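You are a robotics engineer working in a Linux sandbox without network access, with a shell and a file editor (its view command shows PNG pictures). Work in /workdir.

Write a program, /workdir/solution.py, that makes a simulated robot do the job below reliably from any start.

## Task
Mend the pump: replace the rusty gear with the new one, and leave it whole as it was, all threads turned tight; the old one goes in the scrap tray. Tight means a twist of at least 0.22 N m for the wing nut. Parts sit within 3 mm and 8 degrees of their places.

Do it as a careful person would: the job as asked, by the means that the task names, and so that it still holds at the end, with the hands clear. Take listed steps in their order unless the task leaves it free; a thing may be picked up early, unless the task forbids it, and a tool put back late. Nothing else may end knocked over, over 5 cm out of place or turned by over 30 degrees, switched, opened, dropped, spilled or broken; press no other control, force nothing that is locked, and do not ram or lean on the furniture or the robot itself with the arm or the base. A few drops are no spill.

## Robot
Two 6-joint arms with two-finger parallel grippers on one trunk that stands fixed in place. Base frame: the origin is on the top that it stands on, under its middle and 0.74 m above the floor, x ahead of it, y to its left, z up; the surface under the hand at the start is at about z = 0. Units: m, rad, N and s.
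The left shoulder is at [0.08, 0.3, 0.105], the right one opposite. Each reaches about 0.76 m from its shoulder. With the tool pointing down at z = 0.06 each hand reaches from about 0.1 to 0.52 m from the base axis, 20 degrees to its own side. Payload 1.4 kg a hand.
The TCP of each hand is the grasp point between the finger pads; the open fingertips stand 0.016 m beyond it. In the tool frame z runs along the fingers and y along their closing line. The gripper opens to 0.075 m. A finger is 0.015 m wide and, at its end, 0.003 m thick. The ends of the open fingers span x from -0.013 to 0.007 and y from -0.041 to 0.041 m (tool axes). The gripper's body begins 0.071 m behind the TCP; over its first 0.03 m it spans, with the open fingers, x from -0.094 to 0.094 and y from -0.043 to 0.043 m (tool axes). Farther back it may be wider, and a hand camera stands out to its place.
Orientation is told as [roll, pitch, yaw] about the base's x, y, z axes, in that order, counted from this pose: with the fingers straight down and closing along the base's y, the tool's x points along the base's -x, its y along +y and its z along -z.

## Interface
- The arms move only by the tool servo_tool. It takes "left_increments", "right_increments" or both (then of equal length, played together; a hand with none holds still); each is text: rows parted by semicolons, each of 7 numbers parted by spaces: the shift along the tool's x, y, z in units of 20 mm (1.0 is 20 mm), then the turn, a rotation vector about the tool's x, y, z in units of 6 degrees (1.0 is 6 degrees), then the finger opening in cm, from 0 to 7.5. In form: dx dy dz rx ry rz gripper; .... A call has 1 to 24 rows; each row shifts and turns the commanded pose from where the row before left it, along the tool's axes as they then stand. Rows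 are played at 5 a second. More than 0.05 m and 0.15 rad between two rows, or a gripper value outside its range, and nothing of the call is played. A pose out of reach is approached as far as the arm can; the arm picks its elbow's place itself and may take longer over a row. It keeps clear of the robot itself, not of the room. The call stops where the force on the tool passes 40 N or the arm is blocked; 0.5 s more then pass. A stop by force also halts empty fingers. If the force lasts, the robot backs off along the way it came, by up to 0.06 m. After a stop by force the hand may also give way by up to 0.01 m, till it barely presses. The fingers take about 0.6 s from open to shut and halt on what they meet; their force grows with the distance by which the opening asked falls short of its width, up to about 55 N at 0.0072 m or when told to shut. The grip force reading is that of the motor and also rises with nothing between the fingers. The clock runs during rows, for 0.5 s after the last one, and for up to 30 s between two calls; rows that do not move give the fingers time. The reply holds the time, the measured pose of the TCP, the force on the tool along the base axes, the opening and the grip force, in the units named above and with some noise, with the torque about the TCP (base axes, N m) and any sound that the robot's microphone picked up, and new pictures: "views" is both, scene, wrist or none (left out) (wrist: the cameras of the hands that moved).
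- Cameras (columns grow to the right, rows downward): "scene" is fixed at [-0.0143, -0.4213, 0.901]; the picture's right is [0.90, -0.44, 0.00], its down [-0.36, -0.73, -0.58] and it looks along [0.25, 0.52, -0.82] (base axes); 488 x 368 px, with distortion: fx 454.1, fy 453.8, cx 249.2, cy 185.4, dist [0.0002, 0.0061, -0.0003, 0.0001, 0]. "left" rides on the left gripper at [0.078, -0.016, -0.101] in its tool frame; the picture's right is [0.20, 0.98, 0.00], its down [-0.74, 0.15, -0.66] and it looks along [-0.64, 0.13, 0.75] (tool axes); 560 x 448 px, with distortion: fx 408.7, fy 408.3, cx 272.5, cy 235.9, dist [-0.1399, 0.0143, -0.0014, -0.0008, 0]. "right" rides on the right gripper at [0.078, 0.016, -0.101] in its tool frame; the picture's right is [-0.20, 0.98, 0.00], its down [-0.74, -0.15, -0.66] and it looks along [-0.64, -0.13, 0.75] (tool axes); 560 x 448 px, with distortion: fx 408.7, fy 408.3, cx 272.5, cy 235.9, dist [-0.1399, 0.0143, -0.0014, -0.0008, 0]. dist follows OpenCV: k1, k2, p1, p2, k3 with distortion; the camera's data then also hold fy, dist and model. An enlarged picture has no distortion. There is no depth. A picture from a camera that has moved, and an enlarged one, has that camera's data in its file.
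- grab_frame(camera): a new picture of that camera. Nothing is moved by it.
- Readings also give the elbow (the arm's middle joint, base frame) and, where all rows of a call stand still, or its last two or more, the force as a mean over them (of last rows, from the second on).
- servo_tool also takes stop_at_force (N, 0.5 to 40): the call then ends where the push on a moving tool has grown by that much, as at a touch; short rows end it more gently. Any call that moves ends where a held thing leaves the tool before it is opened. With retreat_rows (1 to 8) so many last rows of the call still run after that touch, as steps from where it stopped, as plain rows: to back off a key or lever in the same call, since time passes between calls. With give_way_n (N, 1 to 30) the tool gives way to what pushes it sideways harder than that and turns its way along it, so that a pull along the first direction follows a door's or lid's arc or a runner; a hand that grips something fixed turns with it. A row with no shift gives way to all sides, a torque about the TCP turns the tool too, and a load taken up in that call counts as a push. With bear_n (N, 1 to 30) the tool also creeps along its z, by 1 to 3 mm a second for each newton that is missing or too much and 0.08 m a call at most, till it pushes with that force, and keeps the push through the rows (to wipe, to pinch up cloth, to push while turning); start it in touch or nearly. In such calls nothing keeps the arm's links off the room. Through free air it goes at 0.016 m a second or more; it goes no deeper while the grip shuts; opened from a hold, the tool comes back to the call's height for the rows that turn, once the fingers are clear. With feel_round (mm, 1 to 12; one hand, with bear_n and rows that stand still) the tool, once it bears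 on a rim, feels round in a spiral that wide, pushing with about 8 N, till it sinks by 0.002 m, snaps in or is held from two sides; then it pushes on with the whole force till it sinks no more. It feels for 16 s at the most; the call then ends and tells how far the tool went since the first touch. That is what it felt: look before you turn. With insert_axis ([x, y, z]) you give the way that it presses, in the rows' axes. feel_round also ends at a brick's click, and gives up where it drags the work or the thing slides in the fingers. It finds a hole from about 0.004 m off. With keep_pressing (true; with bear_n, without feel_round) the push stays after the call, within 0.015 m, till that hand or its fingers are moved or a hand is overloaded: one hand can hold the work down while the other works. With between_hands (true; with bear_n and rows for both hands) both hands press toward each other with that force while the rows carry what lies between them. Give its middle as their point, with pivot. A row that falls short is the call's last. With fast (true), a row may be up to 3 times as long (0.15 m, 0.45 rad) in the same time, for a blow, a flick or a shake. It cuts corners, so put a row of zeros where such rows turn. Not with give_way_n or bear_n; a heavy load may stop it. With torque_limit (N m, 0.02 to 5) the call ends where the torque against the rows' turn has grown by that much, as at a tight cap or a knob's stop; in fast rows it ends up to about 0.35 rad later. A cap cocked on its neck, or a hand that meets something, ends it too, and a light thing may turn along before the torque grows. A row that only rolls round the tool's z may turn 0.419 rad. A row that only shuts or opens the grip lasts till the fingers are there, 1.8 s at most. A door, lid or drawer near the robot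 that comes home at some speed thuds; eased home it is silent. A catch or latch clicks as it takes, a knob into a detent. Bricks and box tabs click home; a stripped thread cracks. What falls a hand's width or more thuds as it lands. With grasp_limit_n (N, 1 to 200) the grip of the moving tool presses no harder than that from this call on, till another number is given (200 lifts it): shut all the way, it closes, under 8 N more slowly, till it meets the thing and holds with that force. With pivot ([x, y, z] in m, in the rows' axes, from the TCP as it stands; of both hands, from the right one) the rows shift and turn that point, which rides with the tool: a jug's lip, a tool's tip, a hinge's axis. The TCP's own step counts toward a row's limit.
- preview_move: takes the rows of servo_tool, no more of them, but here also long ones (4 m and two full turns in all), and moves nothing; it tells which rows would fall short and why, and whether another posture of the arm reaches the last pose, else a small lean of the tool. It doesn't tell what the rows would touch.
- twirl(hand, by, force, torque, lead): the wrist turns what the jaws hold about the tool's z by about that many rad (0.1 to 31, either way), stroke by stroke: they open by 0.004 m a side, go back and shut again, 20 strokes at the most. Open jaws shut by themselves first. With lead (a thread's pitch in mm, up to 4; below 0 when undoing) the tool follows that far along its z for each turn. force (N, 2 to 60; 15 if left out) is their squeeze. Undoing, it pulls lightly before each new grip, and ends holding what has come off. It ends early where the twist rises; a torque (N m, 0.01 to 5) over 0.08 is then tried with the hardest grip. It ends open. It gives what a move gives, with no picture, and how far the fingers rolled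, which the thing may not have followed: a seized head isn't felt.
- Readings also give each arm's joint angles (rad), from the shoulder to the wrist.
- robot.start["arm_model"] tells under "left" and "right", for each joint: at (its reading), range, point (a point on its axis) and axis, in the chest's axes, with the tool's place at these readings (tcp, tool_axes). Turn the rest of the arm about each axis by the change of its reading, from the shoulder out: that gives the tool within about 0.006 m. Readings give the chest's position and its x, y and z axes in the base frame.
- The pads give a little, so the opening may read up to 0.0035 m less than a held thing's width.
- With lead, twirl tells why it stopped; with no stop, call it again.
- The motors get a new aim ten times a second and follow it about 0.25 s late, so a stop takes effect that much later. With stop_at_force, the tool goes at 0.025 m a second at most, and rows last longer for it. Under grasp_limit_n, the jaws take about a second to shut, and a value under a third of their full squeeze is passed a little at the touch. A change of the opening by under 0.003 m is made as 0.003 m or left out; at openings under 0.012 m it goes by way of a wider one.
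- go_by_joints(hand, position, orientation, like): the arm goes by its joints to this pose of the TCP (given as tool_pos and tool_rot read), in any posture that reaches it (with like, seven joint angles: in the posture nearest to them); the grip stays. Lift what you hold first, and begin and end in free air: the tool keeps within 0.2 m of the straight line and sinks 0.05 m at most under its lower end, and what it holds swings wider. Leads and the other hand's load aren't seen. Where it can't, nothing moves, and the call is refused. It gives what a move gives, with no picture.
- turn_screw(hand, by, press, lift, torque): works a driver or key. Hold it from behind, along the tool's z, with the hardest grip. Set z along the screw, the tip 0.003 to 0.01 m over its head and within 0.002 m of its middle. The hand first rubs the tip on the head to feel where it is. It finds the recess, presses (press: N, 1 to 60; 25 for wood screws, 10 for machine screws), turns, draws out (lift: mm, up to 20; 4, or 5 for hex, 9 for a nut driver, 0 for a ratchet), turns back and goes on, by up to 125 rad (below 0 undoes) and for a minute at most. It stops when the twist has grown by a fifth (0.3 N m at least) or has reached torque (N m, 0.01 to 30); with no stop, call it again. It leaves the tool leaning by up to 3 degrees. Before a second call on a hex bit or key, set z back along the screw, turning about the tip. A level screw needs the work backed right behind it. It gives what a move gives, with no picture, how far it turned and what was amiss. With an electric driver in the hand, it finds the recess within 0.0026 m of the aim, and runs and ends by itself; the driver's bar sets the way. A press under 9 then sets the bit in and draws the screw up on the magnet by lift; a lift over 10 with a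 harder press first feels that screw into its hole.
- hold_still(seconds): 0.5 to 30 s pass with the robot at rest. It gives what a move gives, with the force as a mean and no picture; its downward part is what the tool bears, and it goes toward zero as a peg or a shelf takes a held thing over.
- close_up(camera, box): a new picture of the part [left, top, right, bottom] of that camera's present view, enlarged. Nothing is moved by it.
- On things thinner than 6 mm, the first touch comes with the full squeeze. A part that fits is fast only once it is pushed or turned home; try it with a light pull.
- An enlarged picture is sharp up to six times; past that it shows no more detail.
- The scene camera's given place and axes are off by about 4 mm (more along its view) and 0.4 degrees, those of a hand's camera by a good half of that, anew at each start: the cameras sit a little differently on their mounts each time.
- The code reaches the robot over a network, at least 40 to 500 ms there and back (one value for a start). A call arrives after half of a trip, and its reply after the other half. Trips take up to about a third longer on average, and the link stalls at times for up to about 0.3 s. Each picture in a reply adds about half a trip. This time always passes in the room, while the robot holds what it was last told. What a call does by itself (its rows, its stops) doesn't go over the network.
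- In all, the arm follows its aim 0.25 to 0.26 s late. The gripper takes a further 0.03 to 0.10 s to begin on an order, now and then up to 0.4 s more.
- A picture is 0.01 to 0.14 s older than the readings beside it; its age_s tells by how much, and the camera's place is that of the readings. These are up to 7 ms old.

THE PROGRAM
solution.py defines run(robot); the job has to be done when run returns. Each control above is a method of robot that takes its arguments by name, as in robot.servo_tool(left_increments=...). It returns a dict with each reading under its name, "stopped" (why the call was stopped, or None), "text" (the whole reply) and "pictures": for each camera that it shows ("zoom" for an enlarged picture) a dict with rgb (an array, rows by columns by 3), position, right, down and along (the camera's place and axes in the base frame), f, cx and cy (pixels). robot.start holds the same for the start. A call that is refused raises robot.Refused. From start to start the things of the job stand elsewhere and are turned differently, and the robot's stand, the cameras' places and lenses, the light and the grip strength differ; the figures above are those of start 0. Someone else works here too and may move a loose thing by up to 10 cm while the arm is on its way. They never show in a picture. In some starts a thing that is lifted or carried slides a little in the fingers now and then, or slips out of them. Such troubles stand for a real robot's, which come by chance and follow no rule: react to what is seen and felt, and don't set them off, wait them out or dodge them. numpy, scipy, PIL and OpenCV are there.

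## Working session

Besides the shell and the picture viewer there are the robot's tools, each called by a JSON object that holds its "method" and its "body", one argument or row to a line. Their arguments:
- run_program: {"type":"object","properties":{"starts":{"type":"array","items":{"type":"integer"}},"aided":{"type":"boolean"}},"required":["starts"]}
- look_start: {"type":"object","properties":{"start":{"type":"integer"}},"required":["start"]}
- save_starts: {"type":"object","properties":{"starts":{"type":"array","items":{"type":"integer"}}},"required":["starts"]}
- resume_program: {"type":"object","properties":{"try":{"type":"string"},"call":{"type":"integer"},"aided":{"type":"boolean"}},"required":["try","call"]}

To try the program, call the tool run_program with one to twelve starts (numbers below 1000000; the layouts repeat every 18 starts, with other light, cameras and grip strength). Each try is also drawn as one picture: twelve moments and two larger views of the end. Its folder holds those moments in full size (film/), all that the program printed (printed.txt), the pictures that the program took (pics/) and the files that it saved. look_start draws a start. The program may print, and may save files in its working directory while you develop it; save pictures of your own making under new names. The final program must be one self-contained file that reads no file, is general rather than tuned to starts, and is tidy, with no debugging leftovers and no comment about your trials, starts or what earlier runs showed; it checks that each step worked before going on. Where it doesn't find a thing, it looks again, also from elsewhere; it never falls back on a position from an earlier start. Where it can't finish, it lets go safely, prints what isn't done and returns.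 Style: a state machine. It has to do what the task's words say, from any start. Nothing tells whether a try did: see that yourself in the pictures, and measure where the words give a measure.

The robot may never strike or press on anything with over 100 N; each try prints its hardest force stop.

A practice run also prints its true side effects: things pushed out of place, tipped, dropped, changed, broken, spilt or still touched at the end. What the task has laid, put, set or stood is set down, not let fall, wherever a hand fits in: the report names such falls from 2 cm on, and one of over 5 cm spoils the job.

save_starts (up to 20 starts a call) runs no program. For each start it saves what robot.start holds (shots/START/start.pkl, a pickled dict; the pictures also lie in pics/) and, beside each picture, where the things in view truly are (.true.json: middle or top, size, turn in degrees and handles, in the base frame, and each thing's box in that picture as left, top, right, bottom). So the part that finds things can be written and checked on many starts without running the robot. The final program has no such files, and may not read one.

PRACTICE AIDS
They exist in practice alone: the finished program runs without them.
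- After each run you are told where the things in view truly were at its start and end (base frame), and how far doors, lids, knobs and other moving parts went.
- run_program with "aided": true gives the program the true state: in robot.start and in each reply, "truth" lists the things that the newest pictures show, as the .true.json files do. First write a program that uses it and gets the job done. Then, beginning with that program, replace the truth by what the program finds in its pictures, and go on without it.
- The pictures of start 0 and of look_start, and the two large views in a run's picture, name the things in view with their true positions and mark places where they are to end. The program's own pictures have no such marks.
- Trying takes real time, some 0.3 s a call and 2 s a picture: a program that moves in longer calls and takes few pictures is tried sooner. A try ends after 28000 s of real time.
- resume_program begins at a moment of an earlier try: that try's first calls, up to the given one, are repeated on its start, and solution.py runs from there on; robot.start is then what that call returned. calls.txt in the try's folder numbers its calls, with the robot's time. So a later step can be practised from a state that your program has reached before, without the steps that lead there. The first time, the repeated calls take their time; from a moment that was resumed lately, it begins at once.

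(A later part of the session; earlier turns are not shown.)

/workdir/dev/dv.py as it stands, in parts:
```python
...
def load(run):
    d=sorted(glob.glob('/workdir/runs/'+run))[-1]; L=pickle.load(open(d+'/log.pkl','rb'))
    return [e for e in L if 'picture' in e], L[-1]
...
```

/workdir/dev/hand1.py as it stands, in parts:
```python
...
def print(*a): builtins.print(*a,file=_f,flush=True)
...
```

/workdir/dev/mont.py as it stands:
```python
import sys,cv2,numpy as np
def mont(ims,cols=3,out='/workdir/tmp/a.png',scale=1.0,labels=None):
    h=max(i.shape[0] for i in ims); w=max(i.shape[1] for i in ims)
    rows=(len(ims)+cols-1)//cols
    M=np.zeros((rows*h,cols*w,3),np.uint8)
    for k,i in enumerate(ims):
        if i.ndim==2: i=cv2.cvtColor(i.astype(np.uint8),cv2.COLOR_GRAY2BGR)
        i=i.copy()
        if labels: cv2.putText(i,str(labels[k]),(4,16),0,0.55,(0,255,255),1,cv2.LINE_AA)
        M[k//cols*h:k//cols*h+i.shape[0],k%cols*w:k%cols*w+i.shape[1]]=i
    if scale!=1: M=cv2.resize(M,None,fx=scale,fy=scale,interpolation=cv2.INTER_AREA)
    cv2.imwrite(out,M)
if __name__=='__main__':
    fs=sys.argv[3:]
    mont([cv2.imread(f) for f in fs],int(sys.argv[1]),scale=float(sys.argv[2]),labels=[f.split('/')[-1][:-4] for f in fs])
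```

```bash
cd /workdir; cat src/g_bench.py
```

```text
# ---------------------------------------------------------------- the bench: what is where, and how to move it

class Relief:
    """How high things stand over the table, grown by several margins."""
    MARGINS = np.array([2, 4, 8, 14, 22]) * MM

    def __init__(self, heights):
        self.bare = depth_in(heights == 0)
        self.levels = np.stack([grown(heights, margin) + margin for margin in self.MARGINS], -1)
        self.levels[..., -1] = np.maximum(self.levels[..., -1], 42 * MM)

    def clearance(self, points):
        """The widest margin that these points keep; 0 if they keep none."""
        return np.r_[0, self.MARGINS][(points[:, 2:] > self.levels[cells(points)]).all(0).sum()]


class Move:
    """One part to be taken by a hand with a grip and put on the pump, on the table or in the tray."""

    def __init__(self, part, hand, hold, grip):
        self.part, self.hand, self.hold, self.grip = part, hand, hold, grip
        self.place, self.rest, self.onward = 'table', np.eye(4), hand
        self.goal, self.cost = None, np.inf


class Bench:
    def __init__(self, hands):
        self.hands = hands
        lying = frame((0, 0, 16.9 * MM), turn((0, np.pi / 2, 0)) @ about_z(TOOTH / 2))
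        gear = (IDLER, 17.4, 37.4, 63), [Hold(12, 25, 49), Hold(12, 25, 54, 6), Hold(35, 52, 29, 9)]
        rusty = gear_model(RUST, (75, 38, 12))
        self.old = Part('rusty gear', rusty, (RUST, 34, 32, TOOTH), *gear, [(lying, 2 * np.pi, rusty)])
        self.new = Part('new gear', gear_model(GREY, MIRRORED), (GREY, 34, 32, TOOTH), *gear,
                        [(lying, 2 * np.pi, gear_model(MIRRORED, STEEL))])
        self.plate = Part('wear plate', plate_model(), (ORANGE, 100, 8, np.pi), (0, 55, 103, 109), [Hold(56, 75, 6.8)], sag=4)
        self.cover = Part('cover', cover_model(), (ALLOY, 100, 22, 2 * np.pi), (0, 63, 103, 109), [Hold(56, 75, 9)], sag=5)
        self.washers = [Part('washer', washer_model(), ((35, 37, 48), 22, 6, 0), (x, 85, 103, 109), [Hold(22, 40, 6.8)]) for x in STUDS]
        self.nuts = [Part('wing nut', nut_model(), (BRASS, 24, 10, np.pi), (x, 93, 103, 109), [Hold(16, 48, 7)]) for x in STUDS]
        self.new.place = 'table'
        self.stack = [self.plate, self.cover, *self.washers, *self.nuts]
        self.parts = [self.old, self.new, *self.stack]
        self.tight = set()
        self.tray = Thing('scrap tray', tray_model(), (YELLOW, 120, 20, np.pi))
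        self.casing = body_model()
        self.pump = Thing('pump', self.landmark(), (RED, 110, 35, 2 * np.pi))
        self.leaflet = Thing('leaflet', leaflet_model(), (PAPER, 260, 130, 2 * np.pi))
        self.mesh = 0.0
        self.free = np.zeros(GRID.shape[:2], bool)

    def firm(self):
        """The parts on the pump that look the same each time."""
        return [part for part in (self.plate, self.cover, *self.washers) if part.place == 'pump']

    def landmark(self):
        return self.casing + [prism.moved(part.seat) for part in self.firm() for prism in part.rests[0][2]]

    def bodies(self, *without):
        """Models and poses of all that is known."""
        known = [(thing.model_at(thing.pose), thing.pose) for thing in (self.leaflet, self.tray, *self.parts)
                 if thing.pose is not None and thing not in without]
        return known + ([] if self.pump in without or self.pump.pose is None else [(self.casing, self.pump.pose)])

    def seat(self, part):
        return self.pump.pose @ part.seat

    def sight(self, hand):
        """Set a hand's errors right by its view of the pump."""
        return hand.sight(self.landmark(), self.pump.pose, self.bodies(self.pump, *self.firm()))

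    def note_table(self, view):
        tones, seen = unfold(view, 0, self.bodies())
        self.free |= seen & is_table(tones)

    def find(self, thing, views, doubted=()):
        """Look for a loose thing, first of all on open table and not near the doubted places."""
        likely = 0.15 + 0.85 * (thing is self.tray or depth_in(grown(self.free, 15 * MM) > 0) > 15 * MM)
        for place in doubted:
            likely = likely * (np.linalg.norm(GRID - place * (1, 1, 0), axis=-1) > 20 * MM)
        thing.pose = thing.seek(views, self.bodies(thing), likely)
        if thing.pose is not None and thing.last_pose is not None and thing.period == np.pi:
            if abs(wrap(yaw_of(thing.pose) - yaw_of(thing.last_pose))) > np.pi / 2:
                thing.pose = thing.pose @ flat(0, 0, 0, np.pi)
        return thing.pose is not None

    def heights(self, bodies):
        heights = np.zeros(GRID.shape[:2], np.float32)
        solids = []
        for prism, pose in [(prism, pose) for model, pose in bodies for prism in model]:
            low, high = apply(pose, prism.low), apply(pose, prism.high)
            rings = np.linspace(low, high, int(norm((high - low).mean(0)[:2]) / (8 * MM)) + 2)
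            solids += [np.vstack(pair) for pair in zip(rings, rings[1:])]
        for corners in sorted(solids, key=lambda corners: corners[:, 2].max()):
            outline = cv2.convexHull(np.stack(cells(corners)[::-1], -1).astype(np.int32))
            cv2.fillConvexPoly(heights, outline, float(corners[:, 2].max()))
        return heights

    def relief(self, *without):
        """Known things as they are. Where the table was never seen, something stands that is taller the wider it is."""
        standing = [part for part in self.parts if part.place == 'hand']
        self.free |= grown(self.heights(self.bodies(*standing)), 12 * MM) > 0
        depth = depth_in(grown(depth_in(~self.free) > 10 * MM, 15 * MM) > 0)
        robot = [([solid(disc(0, 0, 48), 0, 80, BLACK), solid(disc(0, 0, 30), 0, 500, BLACK)], np.eye(4))]
        robot += [([solid(disc(0, 0, 60), 0, 130, BLACK)], frame(hand.chain.base)) for hand in self.hands]
        unknown = np.where(depth > 0, np.clip(2.2 * depth - 30 * MM, 30 * MM, 0.3), 0)
        return Relief(np.maximum(self.heights(self.bodies(*without, *standing) + robot), unknown))

    # ---- planning

    def way_out(self, move, pose, place):
        """The tool's poses from where a part stands at that place till it is clear of it."""
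        part = move.part
        rise = {'pump': part.clear + 3 * MM - pose[2, 3], 'tray': 45 * MM, 'table': 25 * MM}[place]
        poses = [pose @ move.grip, shifted(pose, UP * (rise + part.sag)) @ move.grip]
        if place == 'pump' and part in self.nuts:
            first = move.hand.chain.bearing(pose[:3, 3]) - heading(poses[0])
            poses[1:] = [nudged(poses[0], np.r_[UP * z, UP * (first + angle * DEG)], pose[:3, 3])
                         for angle, z in ((-90, 8 * MM), (-45, 8 * MM), (0, 8 * MM), (45, 8 * MM), (90, rise))]
            eased = [move.hand.within_reach(pose, 9, 0) for pose in poses]
            poses = [pose if other is None else other for pose, other in zip(poses, eased)]
        return poses

    def strain(self, move, pose, place, relief):
        """How awkward it is to take or put a part at this pose; inf if it can't be done."""
        poses, points = self.way_out(move, pose, place), hand_shell(move.hold.opening)
        angles, points = move.hand.angles_for(poses[0]), apply(poses[0], points)
        if move.part.place == 'hand':
            points[:, 2] = np.maximum(points[:, 2], pose[2, 3] + 3 * MM)
        if move.hand.chain.slack(angles) < ROOM or not relief.clearance(points):
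            return np.inf
        room, roomy = move.hand.room(*poses), relief.clearance(points + UP * (points[:, 2:] < 45 * MM) * 22 * MM)
        lean = np.pi - min(map(tilt_of, poses))
        return np.inf if room < ROOM else 0.04 / room + 3 * lean + 0.2 * angles[5] ** 2 + 5 * MM / max(roomy, MM)

    def spots(self, move, relief):
        """Places for a part, each with its cost, the cheapest first."""
        part = move.part
        if move.place == 'pump':
            return [(0.0, self.seat(part)[:3, 3])]
        if move.place == 'tray':
            return [(abs(x) * 10, apply(self.tray.pose, (x, 0, 4 * MM))) for x in (0, -0.025, 0.025)]
        points = GRID[::8, ::8][relief.bare[::8, ::8] > 28 * MM + np.ptp(part.shell[:, 1]) / 2]
        costs = 2 * np.linalg.norm(points - part.pose[:3, 3] * (1, 1, 0), axis=1)
        for hand in (move.hand, move.onward):
            out = points - hand.chain.base
            costs += 8 * np.maximum(np.abs(np.linalg.norm(out, axis=1) - 0.28) - 0.06, 0) + 20 * np.maximum(0.06 - out[:, 0], 0)
        return [(costs[i], points[i]) for i in np.argsort(costs)[:60]]

    def poses_at(self, move, point):
        """A part's poses at a point that leave the hand turned this way or that."""
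        part, bearing = move.part, move.hand.chain.bearing(point)
        facing = bearing - heading(move.rest @ move.grip)
        if move.place == 'table' and tilt_of(move.rest) > 30 * DEG:
            # A gear is best stood up from its side, with its long end a little toward the arm.
            yaws = bearing + np.array([-150, -120, 120, 150]) * DEG - np.arctan2(move.rest[1, 2], move.rest[0, 2])
        elif move.place != 'pump':
            yaws = facing + np.arange(-105, 106, 35) * DEG
        elif part in self.nuts:
            yaws = [facing + np.pi / 2]
        elif part.round:
            yaws = facing + np.arange(-108, 109, 18) * DEG
            yaws = self.meshing(yaws) if part is self.new else yaws
        else:
            yaws = [yaw_of(self.pump.pose)]
        return [frame(point, about_z(yaw)) @ move.rest for yaw in yaws]

    def meshing(self, yaw):
        """The nearest turn at which the new gear's teeth stand as the old one's did."""
        return yaw + wrap(self.mesh - yaw, TOOTH)

    def aim(self, move, relief):
        """Choose where a move is to end; tells whether there is such a place."""
        move.goal, move.cost, found = None, np.inf, 0
        for cost, point in self.spots(move, relief):
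            poses = [pose for pose in self.poses_at(move, point)
                     if move.place != 'table' or relief.bare[cells(apply(pose, move.part.shell))].min() > 26 * MM]
            costs = [cost + self.strain(move, pose, move.place, relief) for pose in poses]
            if min(costs, default=np.inf) < move.cost:
                move.goal, move.cost = poses[int(np.argmin(costs))], min(costs)
            found += move.goal is not None
            if found > 5:
                break
        return move.goal is not None

    def picks(self, part, relief):
        """The easiest move of each kind that takes a part from where it is, with its cost."""
        picks = {}
        for hand, (kind, hold, grip) in itertools.product(self.hands, part.grips()):
            move = Move(part, hand, hold, grip)
            cost = self.strain(move, part.pose, part.place, relief)
            if cost < picks.get((hand, kind), (np.inf,))[0]:
                points = apply(grip, hand_shell(hold.thickness + 2 * MM))
                if all(prism.clearance(points).min() > 0 for prism in part.rests[0][2]):
                    picks[hand, kind] = cost, move
        return sorted(picks.values(), key=lambda pick: pick[0])

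    def plan(self, part, place):
        """The least awkward move that brings a part to a place or, where none does, nearer to it by way of the table."""
        relief, upright = self.relief(part), np.eye(4)
        picks = self.picks(part, relief)
        if place == 'tight' and picks:
            picks[0][1].place = place
            return picks[0][1]
        as_it_is = shifted(part.pose, -apply(part.pose, part.middle) * (1, 1, 0)) if part.lying else upright
        ways = [(place, as_it_is)] if place == 'tray' or not part.lying else []
        ways += [('table', upright)] + [('table', as_it_is)] * part.lying
        target = (self.tray.pose if place == 'tray' else self.seat(part))[:3, 3]
        for way, rest in ways:
            best, least = None, np.inf
            for cost, move in picks:
                move.place, move.rest = way, rest
                if way != place:
                    move.onward = min(self.hands, key=lambda hand: norm(target - hand.chain.base))
                if cost < least - 0.3 and (rest @ move.grip)[2, 2] < -0.4 and self.aim(move, relief) and cost + move.cost < least:
                    best, least = move, cost + move.cost
            if best:
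                return best
        return None

    def route(self, hand, end, points):
        """Rows of joint angles to the end posture, as low as leaves room for the hand and its load; None if none does."""
        relief, start, best, least = self.relief(), hand.aimed, None, np.inf
        for reach, height in itertools.product((np.inf, 0.28, 0.18), np.arange(0.03, 0.24, 0.025)):
            stops = [start, hand.withdrawn(start, height), hand.withdrawn(start, height, reach),
                     hand.withdrawn(end, height, reach), hand.withdrawn(end, height), end]
            way = [angles for a, b in zip(stops, stops[1:]) if norm(a - b) > 1e-6 for angles in hand.sweep(a, b) + [b]] or [end]
            poses = [hand.pose_at(a + (b - a) * share) for a, b in zip([start] + way, way) for share in (0, 1 / 3, 2 / 3)]
            poses.append(hand.pose_at(end))
            kept = np.array([relief.clearance(apply(pose, points)) for pose in poses])
            travelled = np.r_[0, np.cumsum([norm(gap(a, b) * (1, 1, 1, 0.05, 0.05, 0.05)) for a, b in zip(poses, poses[1:])])]
            wanted = np.minimum(kept[0] + 0.3 * travelled, kept[-1] + 0.3 * (travelled[-1] - travelled))
            wanted = np.r_[0, relief.MARGINS][np.searchsorted(relief.MARGINS, wanted, 'right')]
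            lack = np.maximum(wanted - kept, 0) / np.maximum(kept, MM)
            if (kept >= np.minimum(wanted, 4 * MM)).all() and lack.sum() + travelled[-1] / 10 < least:
                best, least = way, lack.sum() + travelled[-1] / 10
            if best and least < 0.3:
                break
        return best
```

```bash
cd /workdir; sed -n 1,260p src/h_job.py
```

```text
# ---------------------------------------------------------------- the job

OUTLOOKS = [(45, 0.22, 0.26, 88, 24), (-15, 0.22, 0.21, 88, 12), (15, 0.18, 0.2, -22, 12), (-30, 0.18, 0.2, -66, 12),
            (-45, 0.14, 0.2, -88, 24)]
PARKED = (30, 0.17, 0.18, 0, 5)
THREAD, TIGHT = 7.5 * MM, 0.4


class Setback(Exception):
    """A step did not work; the text says how."""


def screwed(pose, angle):
    """A nut's pose after it is turned so far on its thread."""
    return pose @ flat(0, 0, PITCH * angle / (2 * np.pi), angle)


class Job:
    """The state machine. A state is a method that does one step, checks it and returns the next state."""

    def __init__(self, robot):
        self.robot = robot
        self.hands = [Hand(robot, side) for side in ('right', 'left')]
        self.bench = Bench(self.hands)
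        self.move = self.part = self.hand = self.sought = None
        self.setbacks, self.doubted, self.given_up = collections.Counter(), [], False

    def run(self):
        state = self.survey
        while state:
            try:
                state = state()
            except (Setback, self.robot.Refused) as setback:
                state = self.weigh(setback)

    def weigh(self, setback):
        """The state that follows a setback."""
        print(f'{self.part.name if self.part else "pump"}: {setback}')
        self.setbacks[self.part] += 1
        if self.setbacks[self.part] > 11:
            return self.report
        self.given_up |= self.setbacks[self.part] > 7
        return self.recover

    # ---- motions and looks

    @property
    def holding(self):
        return self.part is not None and self.part.place == 'hand'

    def gripped(self):
        return abs(self.hand.width - self.move.hold.thickness + MM) < 3.5 * MM

    def check(self, stopped=None):
        """After a motion: it ran to its end, and a part that was in the hand still is."""
        if self.holding:
            self.part.pose = self.hand.pose @ inv(self.move.grip)
            if not self.gripped():
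                raise Setback('it slipped out of the fingers')
        if stopped:
            raise Setback(stopped)

    def swing(self, hand, posture, look=True):
        """Go between postures that lie high over the table."""
        hand.regain()
        self.check(hand.play([(angles, 0) for angles in hand.sweep(hand.aimed, posture)], look))

    def travel(self, hand, pose, opening=None, look=True):
        """Go clear of everything to a pose, or as near to it as the arm reaches."""
        hand.regain()
        points = hand_shell(round(max(hand.width, opening or 0) + 2 * MM, 3))
        if self.holding and hand is self.hand:
            points = np.vstack([points, apply(inv(self.move.grip), self.part.shell)])
        end = hand.within_reach(pose)
        way = end is not None and self.bench.route(hand, hand.angles_for(end), points)
        if not way:
            raise Setback('the hand has no clear way')
        self.check(hand.play([(angles, opening) for angles in way], look))

    def park(self, hand):
        if norm(hand.aimed - hand.posture(*PARKED)) > 0.15:
            self.travel(hand, hand.pose_at(hand.posture(*PARKED)), 0, look=False)

    def scene(self):
        return View(self.robot.grab_frame(camera='scene')['pictures']['scene'])

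    def look_round(self):
        """Both hands look over the table and at the pump. Gives their views."""
        pump, shots, seen = self.bench.pump, [], 0
        for hand in self.hands:
            outward = np.sign(hand.chain.base[1]) / DEG
            self.swing(hand, hand.posture(hand.chain.bearing(hand.read[:3, 3]) * outward, 0.22, 0.19, 0, 11), look=False)
            for outlook in OUTLOOKS:
                self.swing(hand, hand.posture(*outlook))
                shots.append((hand, hand.snapshot()))
            if pump.pose is None:
                found = pump.seek([hand.view(shot) for hand, shot in shots], [], doubt=spread((15, 15, 10), (4, 4, 8)))
                pump.pose = None if found is None else pump.resting(found)
            if pump.pose is not None:
                bearing, reach = hand.chain.bearing(pump.pose[:3, 3]) * outward, norm(pump.pose[:3, 3] - hand.chain.base)
                for aside, back, *rest in ((0, 0.06, 0.2, 0, 15), (8, 0.04, 0.19, -50, 20), (-8, 0.04, 0.19, 50, 20),
                                           (0, 0.1, 0.17, 0, 5)):
                    posture = hand.posture(bearing + aside, min(reach - back, 0.33), *rest)
                    if hand.chain.slack(posture) > 0:
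                        self.swing(hand, posture)
                        seen += self.bench.sight(hand)
                        shots.append((hand, hand.snapshot()))
            self.swing(hand, hand.withdrawn(hand.aimed, 0.18, 0.18), look=False)
            self.swing(hand, hand.posture(*PARKED), look=False)
        if seen < 2:
            raise Setback('the hands do not see the pump')
        views = [hand.view(shot) for hand, shot in shots]
        for view in views:
            self.bench.note_table(view)
        return views

    def sight(self):
        seen = self.bench.sight(self.hand)
        self.check()
        return seen

    def regard(self, span):
        """Look at the part of the move where it should be, and set its pose right; tells whether it is there."""
        part, bench, before = self.part, self.bench, self.part.pose
        if part.place == 'pump':
            if not self.sight():
                raise Setback('the hand does not see the pump')
            turns = np.arange(0, part.period, 12 * DEG) if part.spins else [0.0]
            fit = part.spot(self.hand.view(), before, bench.bodies(part), MM, turns, spread((1, 1, 1.5), (0.5, 0.5, 8)))
            if fit.holds and part.spins:
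                part.pose = before @ flat(0, 0, 0, wrap(yaw_of(fit.pose) - yaw_of(before), part.period))
        else:
            floor, turns = 4 * MM * (part.place == 'tray'), np.array([0, -12, 12] if part.period else [0]) * DEG
            fit = part.spot(self.hand.view(), part.resting(before, floor), bench.bodies(part), span, turns)
            part.pose = fit.pose if fit.holds else before
        if part.round and not part.lying:
            self.move.grip = flat(0, 0, 0, yaw_of(before) - yaw_of(part.pose)) @ self.move.grip
        return fit.holds

    def regard_in_hand(self):
        """Measure how the part sits between the fingers, where it may have slid."""
        part, move, hand = self.part, self.move, self.hand
        view, pose, axes = hand.view(), hand.pose @ inv(move.grip), hand.pose[:3, :3]
        model, others, pivot = part.model_at(pose), self.bench.bodies(part), apply(move.grip, move.hold.touch)
        spin = spread(0, (0, 0, 6 * part.spins), pose[:3, :3])
        snug = max((refine(view, model, pose @ flat(0, 0, 0, angle * DEG), spread((1, 0.4, 1), (0.5, 1.2, 0.5), axes) + spin,
                           pivot, others, (6, 4, 2.5, 2.5)) for angle in ((0, -14, 14) if part.spins else (0,))),
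                   key=lambda fit: fit.score)
        start, _ = slide(view, model, snug.pose, 10 * MM, others, pivot, axes.T[[0, 2]])
        loose = refine(view, model, start, spread((4, 0.4, 4), (0.5, 8, 0.5), axes) + spin, pivot, others, prior=snug.pose)
        fit = loose if loose.score > snug.score + 0.08 else snug
        if fit.holds:
            move.grip = inv(fit.pose) @ hand.pose
        self.check()

    def rise(self, height, force=10):
        """Draw straight up, as far as the arm reaches; tells whether nothing held it back."""
        end = self.hand.within_reach(shifted(self.hand.goal, UP * height), inward=0)
        return end is not None and self.hand.press(end, force) < 6 * MM

    def let_go(self):
        """Open the fingers and lift them off the part."""
        hand, part = self.hand, self.part
        hand.bear(0)
        hand.grip(max(self.move.hold.opening, hand.width))
        top = apply(part.pose, part.shell)[:, 2].max() if part.pose is not None else 30 * MM
        height = np.clip(top + 12 * MM - apply(hand.pose, hand_shell(WIDE))[:, 2].min(), 25 * MM, 50 * MM)
        end = hand.within_reach(shifted(hand.goal, UP * height))
        self.check(end is not None and hand.move(end, stride=8 * MM, look=True))

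    # ---- turning a nut

    def swivel(self):
        """How far the hand is turned from the middle of its stroke."""
        return wrap(heading(self.hand.goal) - self.hand.chain.bearing(self.part.pose[:3, 3]))

    def stroke(self, end, stride, push=0.0, rest=0, **options):
        """Turn the held nut till the hand is swivelled so far; tells whether the twist stopped it."""
        nut, hand, start = self.part, self.hand, self.swivel()
        angles = np.linspace(0, end - start, int(abs(end - start) / stride) + 2)[1:]
        steps = hand.steps(shifted(screwed(nut.pose, angle), -UP * push) @ self.move.grip for angle in angles)
        stopped = hand.play(steps + [(None, None)] * rest, **options)
        nut.pose = screwed(nut.pose, self.swivel() - start)
        if (stopped and 'torque' not in stopped) or not self.gripped():
            raise Setback(stopped or 'the fingers lost their hold')
        return bool(stopped)

    def regrip(self, way, look=False):
        """Let go of the nut, swivel the hand by half a turn and take hold again."""
        nut, hand, move = self.part, self.hand, self.move
        poses = [nut.pose @ flat(0, 0, 0, way * angle) @ move.grip for angle in np.linspace(0, np.pi, 10)[1:]]
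        steps = [(None, move.hold.opening)] * 2 + hand.steps(poses)
        nut.pose = nut.pose @ flat(0, 0, 0, np.pi)
        if look:
            self.check(hand.play(steps, look, fast=True))
            self.sight()
            hand.settle(poses[-1], 1.2 * MM)
        self.check(hand.play(([] if look else steps + [(None, None)]) + [(None, move.hold.shut)] * 2, fast=True))
        if not self.gripped():
            raise Setback('the fingers missed it')

    def comes_off(self):
        """Try the held nut with a light pull; if it stays, stop pulling."""
        hand, here, low = self.hand, self.hand.goal, self.hand.pose[2, 3]
        hand.press(shifted(here, UP * 10 * MM), 4)
        if not self.gripped():
            raise Setback('the fingers lost their hold')
        if hand.pose[2, 3] - low > 6 * MM:
            return True
        self.check(hand.move(here))
        return False

    # ---- the states

    def survey(self):
        """Find the pump, set the arms right by it, and see what else is on the table."""
        bench = self.bench
        found = bench.pump.seek([self.scene()], [])
        bench.pump.pose = None if found is None or self.setbacks[None] % 2 else bench.pump.resting(found)
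        views = self.look_round()
        for part in (bench.old, *bench.stack):
            part.pose = bench.seat(part)
        bench.leaflet.pose = bench.leaflet.seek([self.scene()], bench.bodies(), most=4)
        for thing in (bench.tray, bench.new):
            bench.find(thing, views)
        return self.choose

    def steps_left(self):
        """What is still to be done, in order: each a part and where it is to go."""
        bench, steps = self.bench, []
        if bench.old.place == 'pump':
            if bench.new.pose is None or bench.new.lying:
                steps.append((bench.new, 'pump'))
            steps += [(part, 'table') for part in reversed(bench.stack) if part.place == 'pump']
        if bench.old.place != 'tray':
            steps.append((bench.old, 'tray'))
        for part in (bench.new, *bench.stack):
            if part.place != 'pump':
                steps.append((part, 'pump'))
            elif part in bench.nuts and part not in bench.tight:
                steps.append((part, 'tight'))
        return steps

    def choose(self):
        """Plan the next move."""
        steps, bench = self.steps_left(), self.bench
        if self.given_up or not steps:
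            return self.finish
        self.part, place = steps[0]
        for thing in [self.part] + [bench.tray] * (place == 'tray'):
            if thing.pose is None:
                self.sought = thing
                return self.search
        move = bench.plan(self.part, place)
        if move is None:
            self.move = None
            raise Setback('no hand can move it')
        self.move, self.hand = move, move.hand
        return self.approach
```

```bash
cd /workdir; sed -n 260,500p src/h_job.py; cat dev/dbg.py dev/lg.py dev/dv.py dev/ed.py
```

```text
    def search(self):
        """Look for something that is not where it was: round that place first, then everywhere."""
        thing, bench, hand = self.sought, self.bench, self.hand
        found = self.carry if self.holding else self.choose
        if thing.last_pose is not None and hand is not None:
            place = thing.last_pose[:3, 3] * (1, 1, 0)
            for yaw in hand.chain.bearing(place) + np.array([0, 60, -60]) * DEG:
                self.travel(hand, tool_pose(place + about_z(yaw) @ (-0.04, 0, 0.16), yaw), None if self.holding else 0)
                self.sight()
                if bench.find(thing, [hand.view()], self.doubted):
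                    return found
        if self.holding:
            self.move.place = 'table'
            return self.carry
        for hand in self.hands:
            self.park(hand)
        if bench.find(thing, self.look_round(), self.doubted) or bench.find(thing, [self.scene()], self.doubted):
            return found
        self.doubted = []
        raise Setback(f'the {thing.name} is nowhere to be seen')

    def miss(self, thing):
        """Note that a thing is not where it was thought to be; gives the state that looks for it."""
        self.sought, thing.last_pose, thing.pose = thing, thing.pose, None
        if thing is not self.bench.tray:
            thing.place = 'table'
        raise Setback(f'the {thing.name} is not where it was')

    def approach(self):
        """Bring the open hand over the part, looking at it on the way."""
        part, move, planned = self.part, self.move, self.part.pose
        for hand in self.hands:
            if hand is not self.hand:
                self.park(hand)
        for height in [30 * MM] if part.place == 'pump' else [85 * MM, 30 * MM]:
            self.travel(self.hand, shifted(part.pose @ move.grip, UP * height), move.hold.opening)
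            if not self.regard(0.2 * height + 5 * MM):
                self.miss(part)
            if norm((part.pose - planned)[:3, 3]) > 12 * MM:
                return self.choose
        return self.take

    def take(self):
        """Go down round the part and shut the fingers on it."""
        part, move, hand = self.part, self.move, self.hand
        above = hand.within_reach(shifted(part.pose @ move.grip, UP * 30 * MM))
        if above is not None:
            hand.settle(above, 1.5 * MM)
        if hand.press(part.pose @ move.grip, 8) > 7 * MM:
            raise Setback('the fingers met something on the way down')
        hand.settle(part.pose @ move.grip, 1.5 * MM)
        if not self.regard(6 * MM):
            self.miss(part)
        hand.settle(part.pose @ move.grip)
        self.check(hand.grip(move.hold.shut))
        if not self.gripped():
            raise Setback('the fingers missed it')
        if part.place == 'pump' and part in self.bench.nuts:
            return self.tighten if move.place == 'tight' else self.unscrew
        if part is self.bench.old and part.place == 'pump':
            self.bench.mesh = yaw_of(part.pose)
        move.grip = move.hold.squared(inv(part.pose) @ hand.pose)
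        return self.lift

    def unscrew(self):
        nut = self.part
        for count in range(20):
            if self.swivel() < np.pi / 2:
                self.stroke(np.pi / 2, 0.3 if count > 1 else 0.135, fast=count > 1)
            if (nut.pose - nut.seat)[2, 3] > THREAD - 0.3 * PITCH and self.comes_off():
                nut.pose = self.hand.pose @ inv(self.move.grip)
                return self.lift
            self.regrip(-1, look=count == 0)
        raise Setback('it does not come off')

    def lift(self):
        part = self.part
        clear = self.bench.way_out(self.move, part.pose, part.place)[-1]
        part.place = 'hand'
        self.hand.bear(part.sag)
        self.check(self.hand.move(clear, stride=4 * MM, look=True))
        self.regard_in_hand()
        return self.carry

    def carry(self):
        """Bring the part over where it is to go."""
        part, move, hand, bench = self.part, self.move, self.hand, self.bench
        if move.place == 'tray' and bench.tray.pose is None:
            self.sought = bench.tray
            return self.search
        relief = bench.relief(part)
        if self.given_up or not bench.aim(move, relief):
            move.place = 'table'
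            if not bench.aim(move, relief):
                raise Setback('there is no room to put it down')
        over = bench.way_out(move, move.goal, move.place)[-1]
        if move.place == 'pump' and part in (bench.plate, bench.cover):
            across = bench.pump.pose[:3, 1]
            self.travel(hand, shifted(over, across * np.sign(across @ (hand.chain.base - over[:3, 3])) * 75 * MM))
            if not self.sight():
                raise Setback('the hand does not see the pump')
        self.travel(hand, over)
        if move.place == 'tray':
            fit = bench.tray.spot(hand.view(), bench.tray.resting(bench.tray.pose), bench.bodies(bench.tray), 20 * MM)
            if not fit.holds:
                self.miss(bench.tray)
            moved, bench.tray.pose = norm((fit.pose - bench.tray.pose)[:3, 3]), fit.pose
            if moved > 8 * MM:
                return self.carry
        return self.insert if move.place == 'pump' else self.set_down

    def set_down(self):
        part, move, hand = self.part, self.move, self.hand
        self.regard_in_hand()
        hand.settle(shifted(move.goal, UP * 25 * MM) @ move.grip, 2 * MM)
        short = hand.press(shifted(move.goal, -UP * 12 * MM) @ move.grip, 4)
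        self.check()
        if short > 20 * MM:
            self.bench.free &= np.linalg.norm(GRID - move.goal[:3, 3], axis=-1) > 30 * MM
            raise Setback('something is in the way of putting it down')
        return self.release

    def line_up(self, height):
        """Hold the part true over its seat, at that height."""
        part, move, hand = self.part, self.move, self.hand
        for _ in range(2):
            self.sight()
            self.regard_in_hand()
            if part is self.bench.new:
                move.goal = frame(move.goal[:3, 3], about_z(self.bench.meshing(yaw_of(move.goal))))
            pose = shifted(move.goal, UP * (height - move.goal[2, 3])) @ move.grip
            eased = hand.within_reach(pose, 10, 0, ROOM / 2)
            hand.settle(pose if eased is None else eased, 0.6 * MM, 4)
        self.check()

    def work_in(self):
        """The part bears on a rim or a tooth: twist it or feel round till it sinks."""
        part, hand = self.part, self.hand
        if part is self.bench.new:
            here, centre, high = hand.goal, part.pose[:3, 3], part.pose[2, 3]
            self.check(hand.play(hand.steps(nudged(here, np.r_[-UP * 5 * MM, UP * 18 * DEG * np.sin(phase)], centre)
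                                            for phase in np.linspace(0, 2 * np.pi, 23))))
            if high - part.pose[2, 3] > 3 * MM:
                return
        hand.grip(None, bear_n=10, feel_round=5, insert_axis=[float(x) for x in -hand.aim[2, :3]])
        self.check()

    def insert(self):
        """Lower the part on to its seat."""
        part, move, hand = self.part, self.move, self.hand
        self.line_up(part.entry + 6 * MM)
        if part in self.bench.nuts:
            return self.start_thread
        for _ in range(4):
            short = hand.press(shifted(move.goal, -UP * 6 * MM) @ move.grip, 6)
            self.check()
            if short < 9 * MM:
                return self.release
            self.work_in()
        raise Setback('it does not go down to its seat')

    def start_thread(self):
        """Set the nut on its stud, and turn it under a light push till it holds."""
        nut, move, hand = self.part, self.move, self.hand
        hand.press(shifted(move.goal, UP * (THREAD - 5 * MM)) @ move.grip, 4)
        self.check()
        if self.setbacks[nut] % 2:
            self.work_in()
        rest = flat(*move.goal[:2, 3], move.goal[2, 3] + THREAD, yaw_of(move.goal))
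        move.grip = shifted(move.grip, UP * (nut.pose - rest)[2, 3])
        nut.pose = rest
        self.stroke(-np.pi / 2, 0.135, push=4 * MM)
        threaded = nut.pose
        hand.relax()
        if self.comes_off():
            raise Setback('the thread did not take')
        move.goal = threaded
        return self.release

    def tighten(self):
        nut, hand = self.part, self.hand
        for count in range(24):
            near = (nut.pose - nut.seat)[2, 3] < 2 * PITCH
            if self.swivel() > -1.4 and self.stroke(-np.pi / 2, 0.135 if near else 0.3, fast=not near,
                                                    torque_limit=0.15 if near else 0.25):
                for _ in range(14):
                    if self.swivel() < -105 * DEG:
                        break
                    self.stroke(self.swivel() - 3 * DEG, 0.1, rest=3)
                    if hand.torque[2] > TIGHT:
                        self.bench.tight.add(nut)
                        self.move.goal = frame(self.bench.seat(nut)[:3, 3], nut.pose[:3, :3])
                        return self.release
            if self.swivel() <= -1.4:
                self.regrip(1, look=count == 0)
        raise Setback('it does not come tight')

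    def release(self):
        """Let go of the part where it rests, and see that it stays there."""
        part, move, hand = self.part, self.move, self.hand
        hand.bear(0)
        hand.relax()
        self.check()
        on_pump = move.place in ('pump', 'tight')
        part.pose, part.place = (move.goal, 'pump') if on_pump else (part.pose, move.place)
        self.let_go()
        if not self.regard(8 * MM):
            self.miss(part)
        self.doubted = []
        return self.choose

    def recover(self):
        """Get clear after a setback, and go on from how things stand."""
        if self.part is None:
            return self.report if self.given_up else self.survey
        if self.move is None or self.move.part is not self.part:
            return self.choose
        part = self.part
        if self.holding and not self.gripped():
            part.place, part.last_pose, part.pose = 'table', part.pose, None
        if self.holding:
            on_pump = self.move.place == 'pump' and norm((part.pose - self.bench.seat(part))[:2, 3]) < 10 * MM
            self.rise(max((part.clear + 3 * MM if on_pump else 50 * MM) - part.pose[2, 3], 3 * MM))
            self.check()
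            return self.carry
        self.let_go()
        return self.choose

    def finish(self):
        for hand in self.hands:
            self.park(hand)
        return self.report

    def report(self):
        left = [f'{part.name} {"tight" if place == "tight" else "to the " + place}' for part, place in self.steps_left()]
        print('Not done: ' + ', '.join(left) if left else 'The pump is mended, and the rusty gear is in the scrap tray.')


def run(robot):
    Job(robot).run()


import pickle, builtins, time, traceback
np.set_printoptions(precision=4, suppress=True, linewidth=170)
LOG=[]; _f=open('log.txt','w'); JOB=[None]; NCALL=[0]
def log(*a): builtins.print(*a,file=_f,flush=True)
def save(): pickle.dump(LOG,open('log.pkl','wb'))
def mmd(v): return '['+' '.join('%.1f'%x for x in np.asarray(v)*([1e3]*3+[1/DEG]*3)[:len(v)])+']'
def show(T): return '%s y%.1f t%.1f'%(mmd(T[:3,3]),yaw_of(T)/DEG,np.arccos(abs(T[2,2]).clip(0,1))/DEG)
class Spy:
    def __init__(s,robot): s.r=robot; s.start=robot.start; s.Refused=robot.Refused; s.last=robot.start; s.truth=robot.start.get('truth') or []; s.first={t['name']:t for t in s.truth}
    def __getattr__(s,name):
        def call(**kw):
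            NCALL[0]+=1; r=getattr(s.r,name)(**kw); s.last=r
            if 'truth' in r:
                s.truth=r['truth']
                for t in s.truth: s.first.setdefault(t['name'],t)
            return r
        return call
NAMES={'washer':'thick washer','cover':'pump cover'}
def truth_of(part):
    j=JOB[0]; R=j.robot; c=R.first.get('pump cover')
    if c is None or part is None or j.bench.pump.pose is None: return ''
    P=flat(*c['centre'][:2],0,c['yaw']*DEG); D=j.bench.pump.pose@inv(P)
    ts=[t for t in R.truth if t['name']==NAMES.get(part.name,part.name) or (part.name=='rusty gear' and t['name'] in('old gear','rusty gear','worn gear'))]
    ref=part.pose if part.pose is not None else part.last_pose
    if not ts or ref is None: return ''
    m=apply(ref,part.middle); t=min(ts,key=lambda t:norm(apply(D,t['centre'])-m))
    dy=wrap(t['yaw']*DEG+yaw_of(D)-yaw_of(ref),part.period or 1e-9)/DEG
    return 'TRUE-est%s dy%.0f tilt%s/%.0f'%(mmd(apply(D,t['centre'])-m),dy,t['tilt'],tilt_of(ref)/DEG)
_play=Hand.play
def play(s,steps,look=False,**kw):
    o={k[:4]:v for k,v in kw.items() if k!='insert_axis'}; r=_play(s,steps,look,**kw); L=s.robot.last
    extra=[l for l in L['text'].split('\n') if not l.startswith(('t:','left_','right_','chest','left joints','right joints','stopped in'))]
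    why=(r or '').replace('stopped in row ','@').replace('the force on the tool changed by as much as was asked','force').replace('(left hand): ','').replace('(right hand): ','').split('; the comm')[0]
    log(' #%d %s t%.0f n%d'%(NCALL[0],s.side[0],L['t'],len(steps)),show(s.pose@frame(R=FINGERS_DOWN)),'lag'+mmd(gap(s.goal,s.pose)[:3]),'F%s Tz%.2f'%(mmd(s.force/1e3),s.torque[2]),'w%.1f/%.0f'%(s.width*1e3,s.opening*1e3),o or '',why[:120],*[e[:200] for e in extra])
    return r
Hand.play=play
_snap=Hand.snapshot
def snap(s):
    v=_snap(s); j=JOB[0]
    if not(LOG and LOG[-1].get('raw') is s.picture):
        if LOG: LOG[-1].pop('raw',None)
        p=dict(s.picture); p['rgb']=cv2.imencode('.png',p['rgb'])[1]
        LOG.append(dict(call=NCALL[0],side=s.side,raw=s.picture,picture=p,pose=s.pose,read=s.read,width=s.width,mount=s.mount,truth=s.robot.truth,state=j.state,
            things=[(t.pose,getattr(t,'place',None)) for t in (j.bench.pump,j.bench.tray,*j.bench.parts)],part=j.bench.parts.index(j.part) if j.part else None,fits=[]))
    return v
Hand.snapshot=snap
_refine=refine; LAST=[]
def refine(*a,**k):
    f=_refine(*a,**k); LAST.append(f); del LAST[:-4]; return f
def fs(f): return '%.2f/%d'%(f.score,f.edges)
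_sight=Hand.sight
def sight(s,*a,**k):
    T=s.pose; ok=_sight(s,*a,**k); LOG[-1]['pose']=s.pose; log('    sight',ok,fs(LAST[-1]),mmd(gap(T,s.pose))); return ok
Hand.sight=sight
_spot=Thing.spot; QUIET=[0]
def spot(s,view,pose,*a,**k):
    f=_spot(s,view,pose,*a,**k)
    if not QUIET[0]: log('    spot',s.name,fs(f),mmd(gap(pose,f.pose))); LOG[-1]['fits'].append((s.name,f.pose))
    return f
Thing.spot=spot
_seek=Thing.seek
def seek(s,*a,**k):
    QUIET[0]=1; t=time.process_time(); p=_seek(s,*a,**k); QUIET[0]=0; log('    seek',s.name,None if p is None else show(p),'%.1fs'%(time.process_time()-t)); return p
Thing.seek=seek
_rih=Job.regard_in_hand
def rih(s):
    g=s.move.grip; _rih(s); log('    inhand',fs(LAST[-2]),fs(LAST[-1]),mmd(gap(inv(g),inv(s.move.grip))),truth_of(s.part)); LOG[-1]['fits'].append((s.part.name,s.part.pose))
Job.regard_in_hand=rih
def traced(name):
    f=getattr(Job,name)
    def g(s,*a):
        s.state=name; log(name.upper(),s.part.name if s.part else '',s.move.place if s.move else '',truth_of(s.part),*a); return f(s,*a)
    setattr(Job,name,g)
for _n in 'survey choose search approach take unscrew lift carry set_down insert start_thread tighten release recover finish report weigh'.split(): traced(_n)
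def run(robot):
    j=Job.__new__(Job); JOB[0]=j; j.state='init'
    try:
        j.__init__(Spy(robot)); j.run()
    except Exception:
        log(traceback.format_exc()); builtins.print(traceback.format_exc()[-600:])
    finally:
        if LOG: LOG[-1].pop('raw',None)
        if hasattr(j,'bench'): LOG.append(dict(free=np.packbits(j.bench.free),first=j.robot.first))
        save(); log('cpu',time.process_time())
import sys,re,glob
# lg.py RUN [start-regex] [nlines] [v] : compact log; without v, plain moves are dropped
d=sorted(glob.glob('/workdir/runs/'+sys.argv[1]))[-1]
L=open(d+'/log.txt').read().split('\n')
pat=sys.argv[2] if len(sys.argv)>2 else '.'; n=int(sys.argv[3]) if len(sys.argv)>3 else 60; v=len(sys.argv)>4
i=next((i for i,l in enumerate(L) if re.search(pat,l)),len(L)); out=[]
for l in L[i:]:
    l=re.sub(r'(-?\d+)\.0\b',r'\1',l); l=re.sub(r"[{}':]|False|True ",'',l); l=re.sub(' +',' ',l).replace('TRUE-est','E').replace('-0 ','0 ').replace('-0]','0]').rstrip()
    if l.startswith(' #'):
        if v: out.append(l)
        elif not re.search(r'w[\d.]+/\d+( fast( True)?| stop [\d.]+( @\d+ force)?| torq [\d.]+)*$',l): out.append(l)
    elif l.startswith(' ') and out: out[-1]+=' |'+l[1:]
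    else: out.append(l)
print('\n'.join(x[:330] for x in out[:n]))
import pickle, sys, json, glob, time
for _f in sorted(glob.glob('/workdir/src/[a-y]_*.py')): exec(compile(open(_f).read(),_f,'exec'))
sys.path.insert(0,'/workdir/dev')
from mont import mont
np.set_printoptions(precision=4, suppress=True, linewidth=170)
def overlay(view,bodies,s=1,box=None,cols=((0,255,0),(255,0,255),(0,255,255),(255,255,0)),clip=True):
    im=cv2.resize(view.rgb[:,:,::-1],None,fx=s,fy=s,interpolation=cv2.INTER_CUBIC)
    for k,(m,p) in enumerate(bodies):
        o=Outline(view,m,p,bodies[:k]+bodies[k+1:],most=3000,clip=clip)
        for u in o.at(p): cv2.circle(im,tuple(np.round(((u+.5)*s-.5)*16).astype(int)),10,cols[k%len(cols)],-1,cv2.LINE_AA,4)
    if box is not None: im=im[max(0,int(box[1]*s)):int(box[3]*s),max(0,int(box[0]*s)):int(box[2]*s)]
    return im
from scipy.spatial import cKDTree
def calibrate(items,d,free,iters=5,reach=(6,4,3,2.5,2.5),dprior=3.0,verbose=True):
    """items: dicts view, build(d)->model, pose, doubt, pivot, group (shared correction in the model's outer frame), others"""
    d=dict(d); n=len(free)
    for it in items: it.setdefault('prior',it['pose'].copy())
    for k in range(iters):
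        rc=reach[min(k,len(reach)-1)]
        groups={}
        for i,it in enumerate(items): groups.setdefault(it.get('group',i),len(groups))
        N=n+6*len(groups); A=np.zeros((N,N)); b=np.zeros(N); tot=[]; done=set()
        for i,it in enumerate(items):
            v,pose=it['view'],it['pose']; ot=it.get('others',())
            o=Outline(v,it['build'](d),pose,ot,most=5000)
            if len(o)<8: continue
            off,w=o.matches(pose,rc); here=o.at(pose); c=apply(pose,it['pivot'])
            J=np.zeros((len(o),N)); g=n+6*groups[it.get('group',i)]
            for j,st in enumerate(np.eye(6)*1e-5): J[:,g+j]=((o.at(nudged(pose,st,c))-here)*o.normals).sum(1)/1e-5
            key=np.c_[here,o.normals[:,0]**2*8,o.normals[:,0]*o.normals[:,1]*16,o.owner*50,o.points*1500]
            for j,f in enumerate(free):
                e=dict(d); e[f]+=.15; o2=Outline(v,it['build'](e),pose,ot,most=5000); h2=o2.at(pose)
                dist,ix=cKDTree(np.c_[h2,o2.normals[:,0]**2*8,o2.normals[:,0]*o2.normals[:,1]*16,o2.owner*50,o2.points*1500]).query(key)
                nn=unit(o.normals+o2.normals[ix]*np.sign((o.normals*o2.normals[ix]).sum(1))[:,None])
                x=((h2[ix]-here)*nn).sum(1)/.15; J[:,j]=np.where((dist<6)&(np.abs(x)<8),x,0)
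            w=w/(1+(off/(.35*rc))**2)**2/4
            A+=J.T@(J*w[:,None]); b+=J.T@(w*off); tot.append((o.scores([pose],.8)[0],np.sqrt((w*off**2).sum()/w.sum())))
            if g not in done:
                done.add(g); S=np.diag(1/np.array(it['doubt'])**2); A[g:g+6,g:g+6]+=S
                b[g:g+6]+=S@np.r_[apply(it['prior'],it['pivot'])-c,gap(pose,it['prior'])[3:]]
        A[:n,:n]+=np.eye(n)/dprior**2; A+=np.eye(N)*1e-9
        x=np.linalg.solve(A,b)
        for j,f in enumerate(free): d[f]+=np.clip(x[j],-3,3)
        for i,it in enumerate(items):
            g=n+6*groups[it.get('group',i)]; it['pose']=nudged(it['pose'],x[g:g+6],apply(it['pose'],it['pivot']))
        if verbose: print(k,np.mean(tot,0))
    sd=np.sqrt(np.diag(np.linalg.inv(A))[:n])
    print({f:'%.2f+-%.2f'%(d[f],s) for f,s in zip(free,sd)})
    return d
def readT(r,h): return frame(r[h+'_tool_pos'],Rotation.from_euler('xyz',r[h+'_tool_rot']).as_matrix()@FINGERS_DOWN)
class Fake:
    def __init__(s,start): s.start=start
_START=pickle.load(open('/workdir/shots/1/start.pkl','rb'))
def load(run):
    d=sorted(glob.glob('/workdir/runs/'+run))[-1]; L=pickle.load(open(d+'/log.pkl','rb'))
    return [e for e in L if 'picture' in e], L[-1]
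def ev(e):
    p=dict(e['picture']); p['rgb']=cv2.imdecode(p['rgb'],1); v=View(p); v.pose=e['pose']@e['mount']; v.hidden[int(.83*v.height):]=True; hide(v,finger_model(e['width']),e['pose'],4); return v
_H=[]
def bench_of(e):
    if not _H: _H.extend(Hand(Fake(_START),s) for s in ('right','left'))
    B=Bench(_H)
    for t,(pose,place) in zip((B.pump,B.tray,*B.parts),e['things']):
        t.pose=pose
        if place: t.place=place
    return B
def crop(v,im,X,half,s):
    u=v.project(np.array(X)); x,y=int(np.clip(u[0],half,v.width-half)),int(np.clip(u[1],half,v.height-half))
    return im[int((y-half)*s):int((y+half)*s),int((x-half)*s):int((x+half)*s)]
def pair(v,model,pose,X,half=90,s=2):
    return [crop(v,cv2.resize(v.rgb[:,:,::-1],None,fx=s,fy=s,interpolation=cv2.INTER_CUBIC),X,half,s),crop(v,overlay(v,[(model,pose)],s),X,half,s)]

def sub(p,*pairs):
    p='/workdir/src/'+p if '/' not in p else p
    s=open(p).read()
    for a,b in pairs:
        assert a in s,(p,a)
        s=s.replace(a,b)
    open(p,'w').write(s)
def cut(p,a,b,new):
    p='/workdir/src/'+p if '/' not in p else p
    s=open(p).read(); i=s.index(a); j=s.index(b,i); open(p,'w').write(s[:i]+new+s[j:])
```

```bash
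cd /workdir; cat tmp/lf.py; cat dev/mont.py; ls shots; ls shots/1 shots/1/pics
```

```text
exec(open('/workdir/dev/dv.py').read())
B=bench_of(dict(things=[])); ims=[]
for k in range(18):
    S=pickle.load(open(f'shots/{k}/start.pkl','rb')); v=View(S['pictures']['scene'])
    t=[t for t in json.load(open(f'shots/{k}/pics/000_scene.true.json'))['things'] if t['name']=='pump leaflet'][0]
    P=flat(*t['centre'][:2],0,t['yaw']*DEG); t0=time.time()
    f=B.leaflet.spot(v,P,[],.015); p=B.leaflet.seek([v],[],most=4)
    print(k,'%.2f/%d'%(f.score,f.edges),np.round(gap(P,f.pose)[:2]*1e3),None if p is None else (np.round(gap(P,p)[:3]*1e3),round(gap(P,p)[5]/DEG)),'%.1fs'%(time.time()-t0))
    if k<6: ims.append(overlay(v,[(B.leaflet.rests[0][2],f.pose)],1))
mont(ims,3)
import sys,cv2,numpy as np
def mont(ims,cols=3,out='/workdir/tmp/a.png',scale=1.0,labels=None):
    h=max(i.shape[0] for i in ims); w=max(i.shape[1] for i in ims)
    rows=(len(ims)+cols-1)//cols
    M=np.zeros((rows*h,cols*w,3),np.uint8)
    for k,i in enumerate(ims):
        if i.ndim==2: i=cv2.cvtColor(i.astype(np.uint8),cv2.COLOR_GRAY2BGR)
        i=i.copy()
        if labels: cv2.putText(i,str(labels[k]),(4,16),0,0.55,(0,255,255),1,cv2.LINE_AA)
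        M[k//cols*h:k//cols*h+i.shape[0],k%cols*w:k%cols*w+i.shape[1]]=i
    if scale!=1: M=cv2.resize(M,None,fx=scale,fy=scale,interpolation=cv2.INTER_AREA)
    cv2.imwrite(out,M)
if __name__=='__main__':
    fs=sys.argv[3:]
    mont([cv2.imread(f) for f in fs],int(sys.argv[1]),scale=float(sys.argv[2]),labels=[f.split('/')[-1][:-4] for f in fs])
0
1
10
11
12
13
14
15
16
17
2
3
4
5
6
7
8
9
shots/1:
pics
start.pkl

shots/1/pics:
000_left.json
000_left.png
000_left.true.json
000_right.json
000_right.png
000_right.true.json
000_scene.json
000_scene.png
000_scene.true.json
```

```bash
cd /workdir; python3 dev/mont.py 4 0.8 $(for k in 0 1 2 3 4 5 6 7 8 9 11 13; do cp shots/$k/pics/000_scene.png tmp/s$k.png; echo tmp/s$k.png; done); python3 - <<'E'
import json,numpy as np
for k in range(18):
    T=json.load(open(f'/workdir/shots/{k}/pics/000_scene.true.json'))['things']
    d={t['name']:t for t in T}
    l=d['pump leaflet']; c=d['pump cover']
    print(k,np.round(l['centre'][:2],3),round(l['yaw']),'pump',np.round(c['centre'][:2],3),round(c['yaw']),[ (t['name'],np.round(t['centre'][:2],2).tolist()) for t in T if t['name'] not in ('pump leaflet','pump cover','wing nut','thick washer','wear plate')])
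E
```

```text
0 [0.447 0.208] -81 pump [0.24 0.12] -90 [('drive gear', [0.24, 0.14]), ('new gear', [0.07, -0.14]), ('scrap tray', [0.38, -0.16]), ('gear block', [0.16, -0.14]), ('wiper roll', [0.54, 0.62])]Traceback (most recent call last):
  File "<stdin>", line 6, in <module>
KeyError: 'centre'
```

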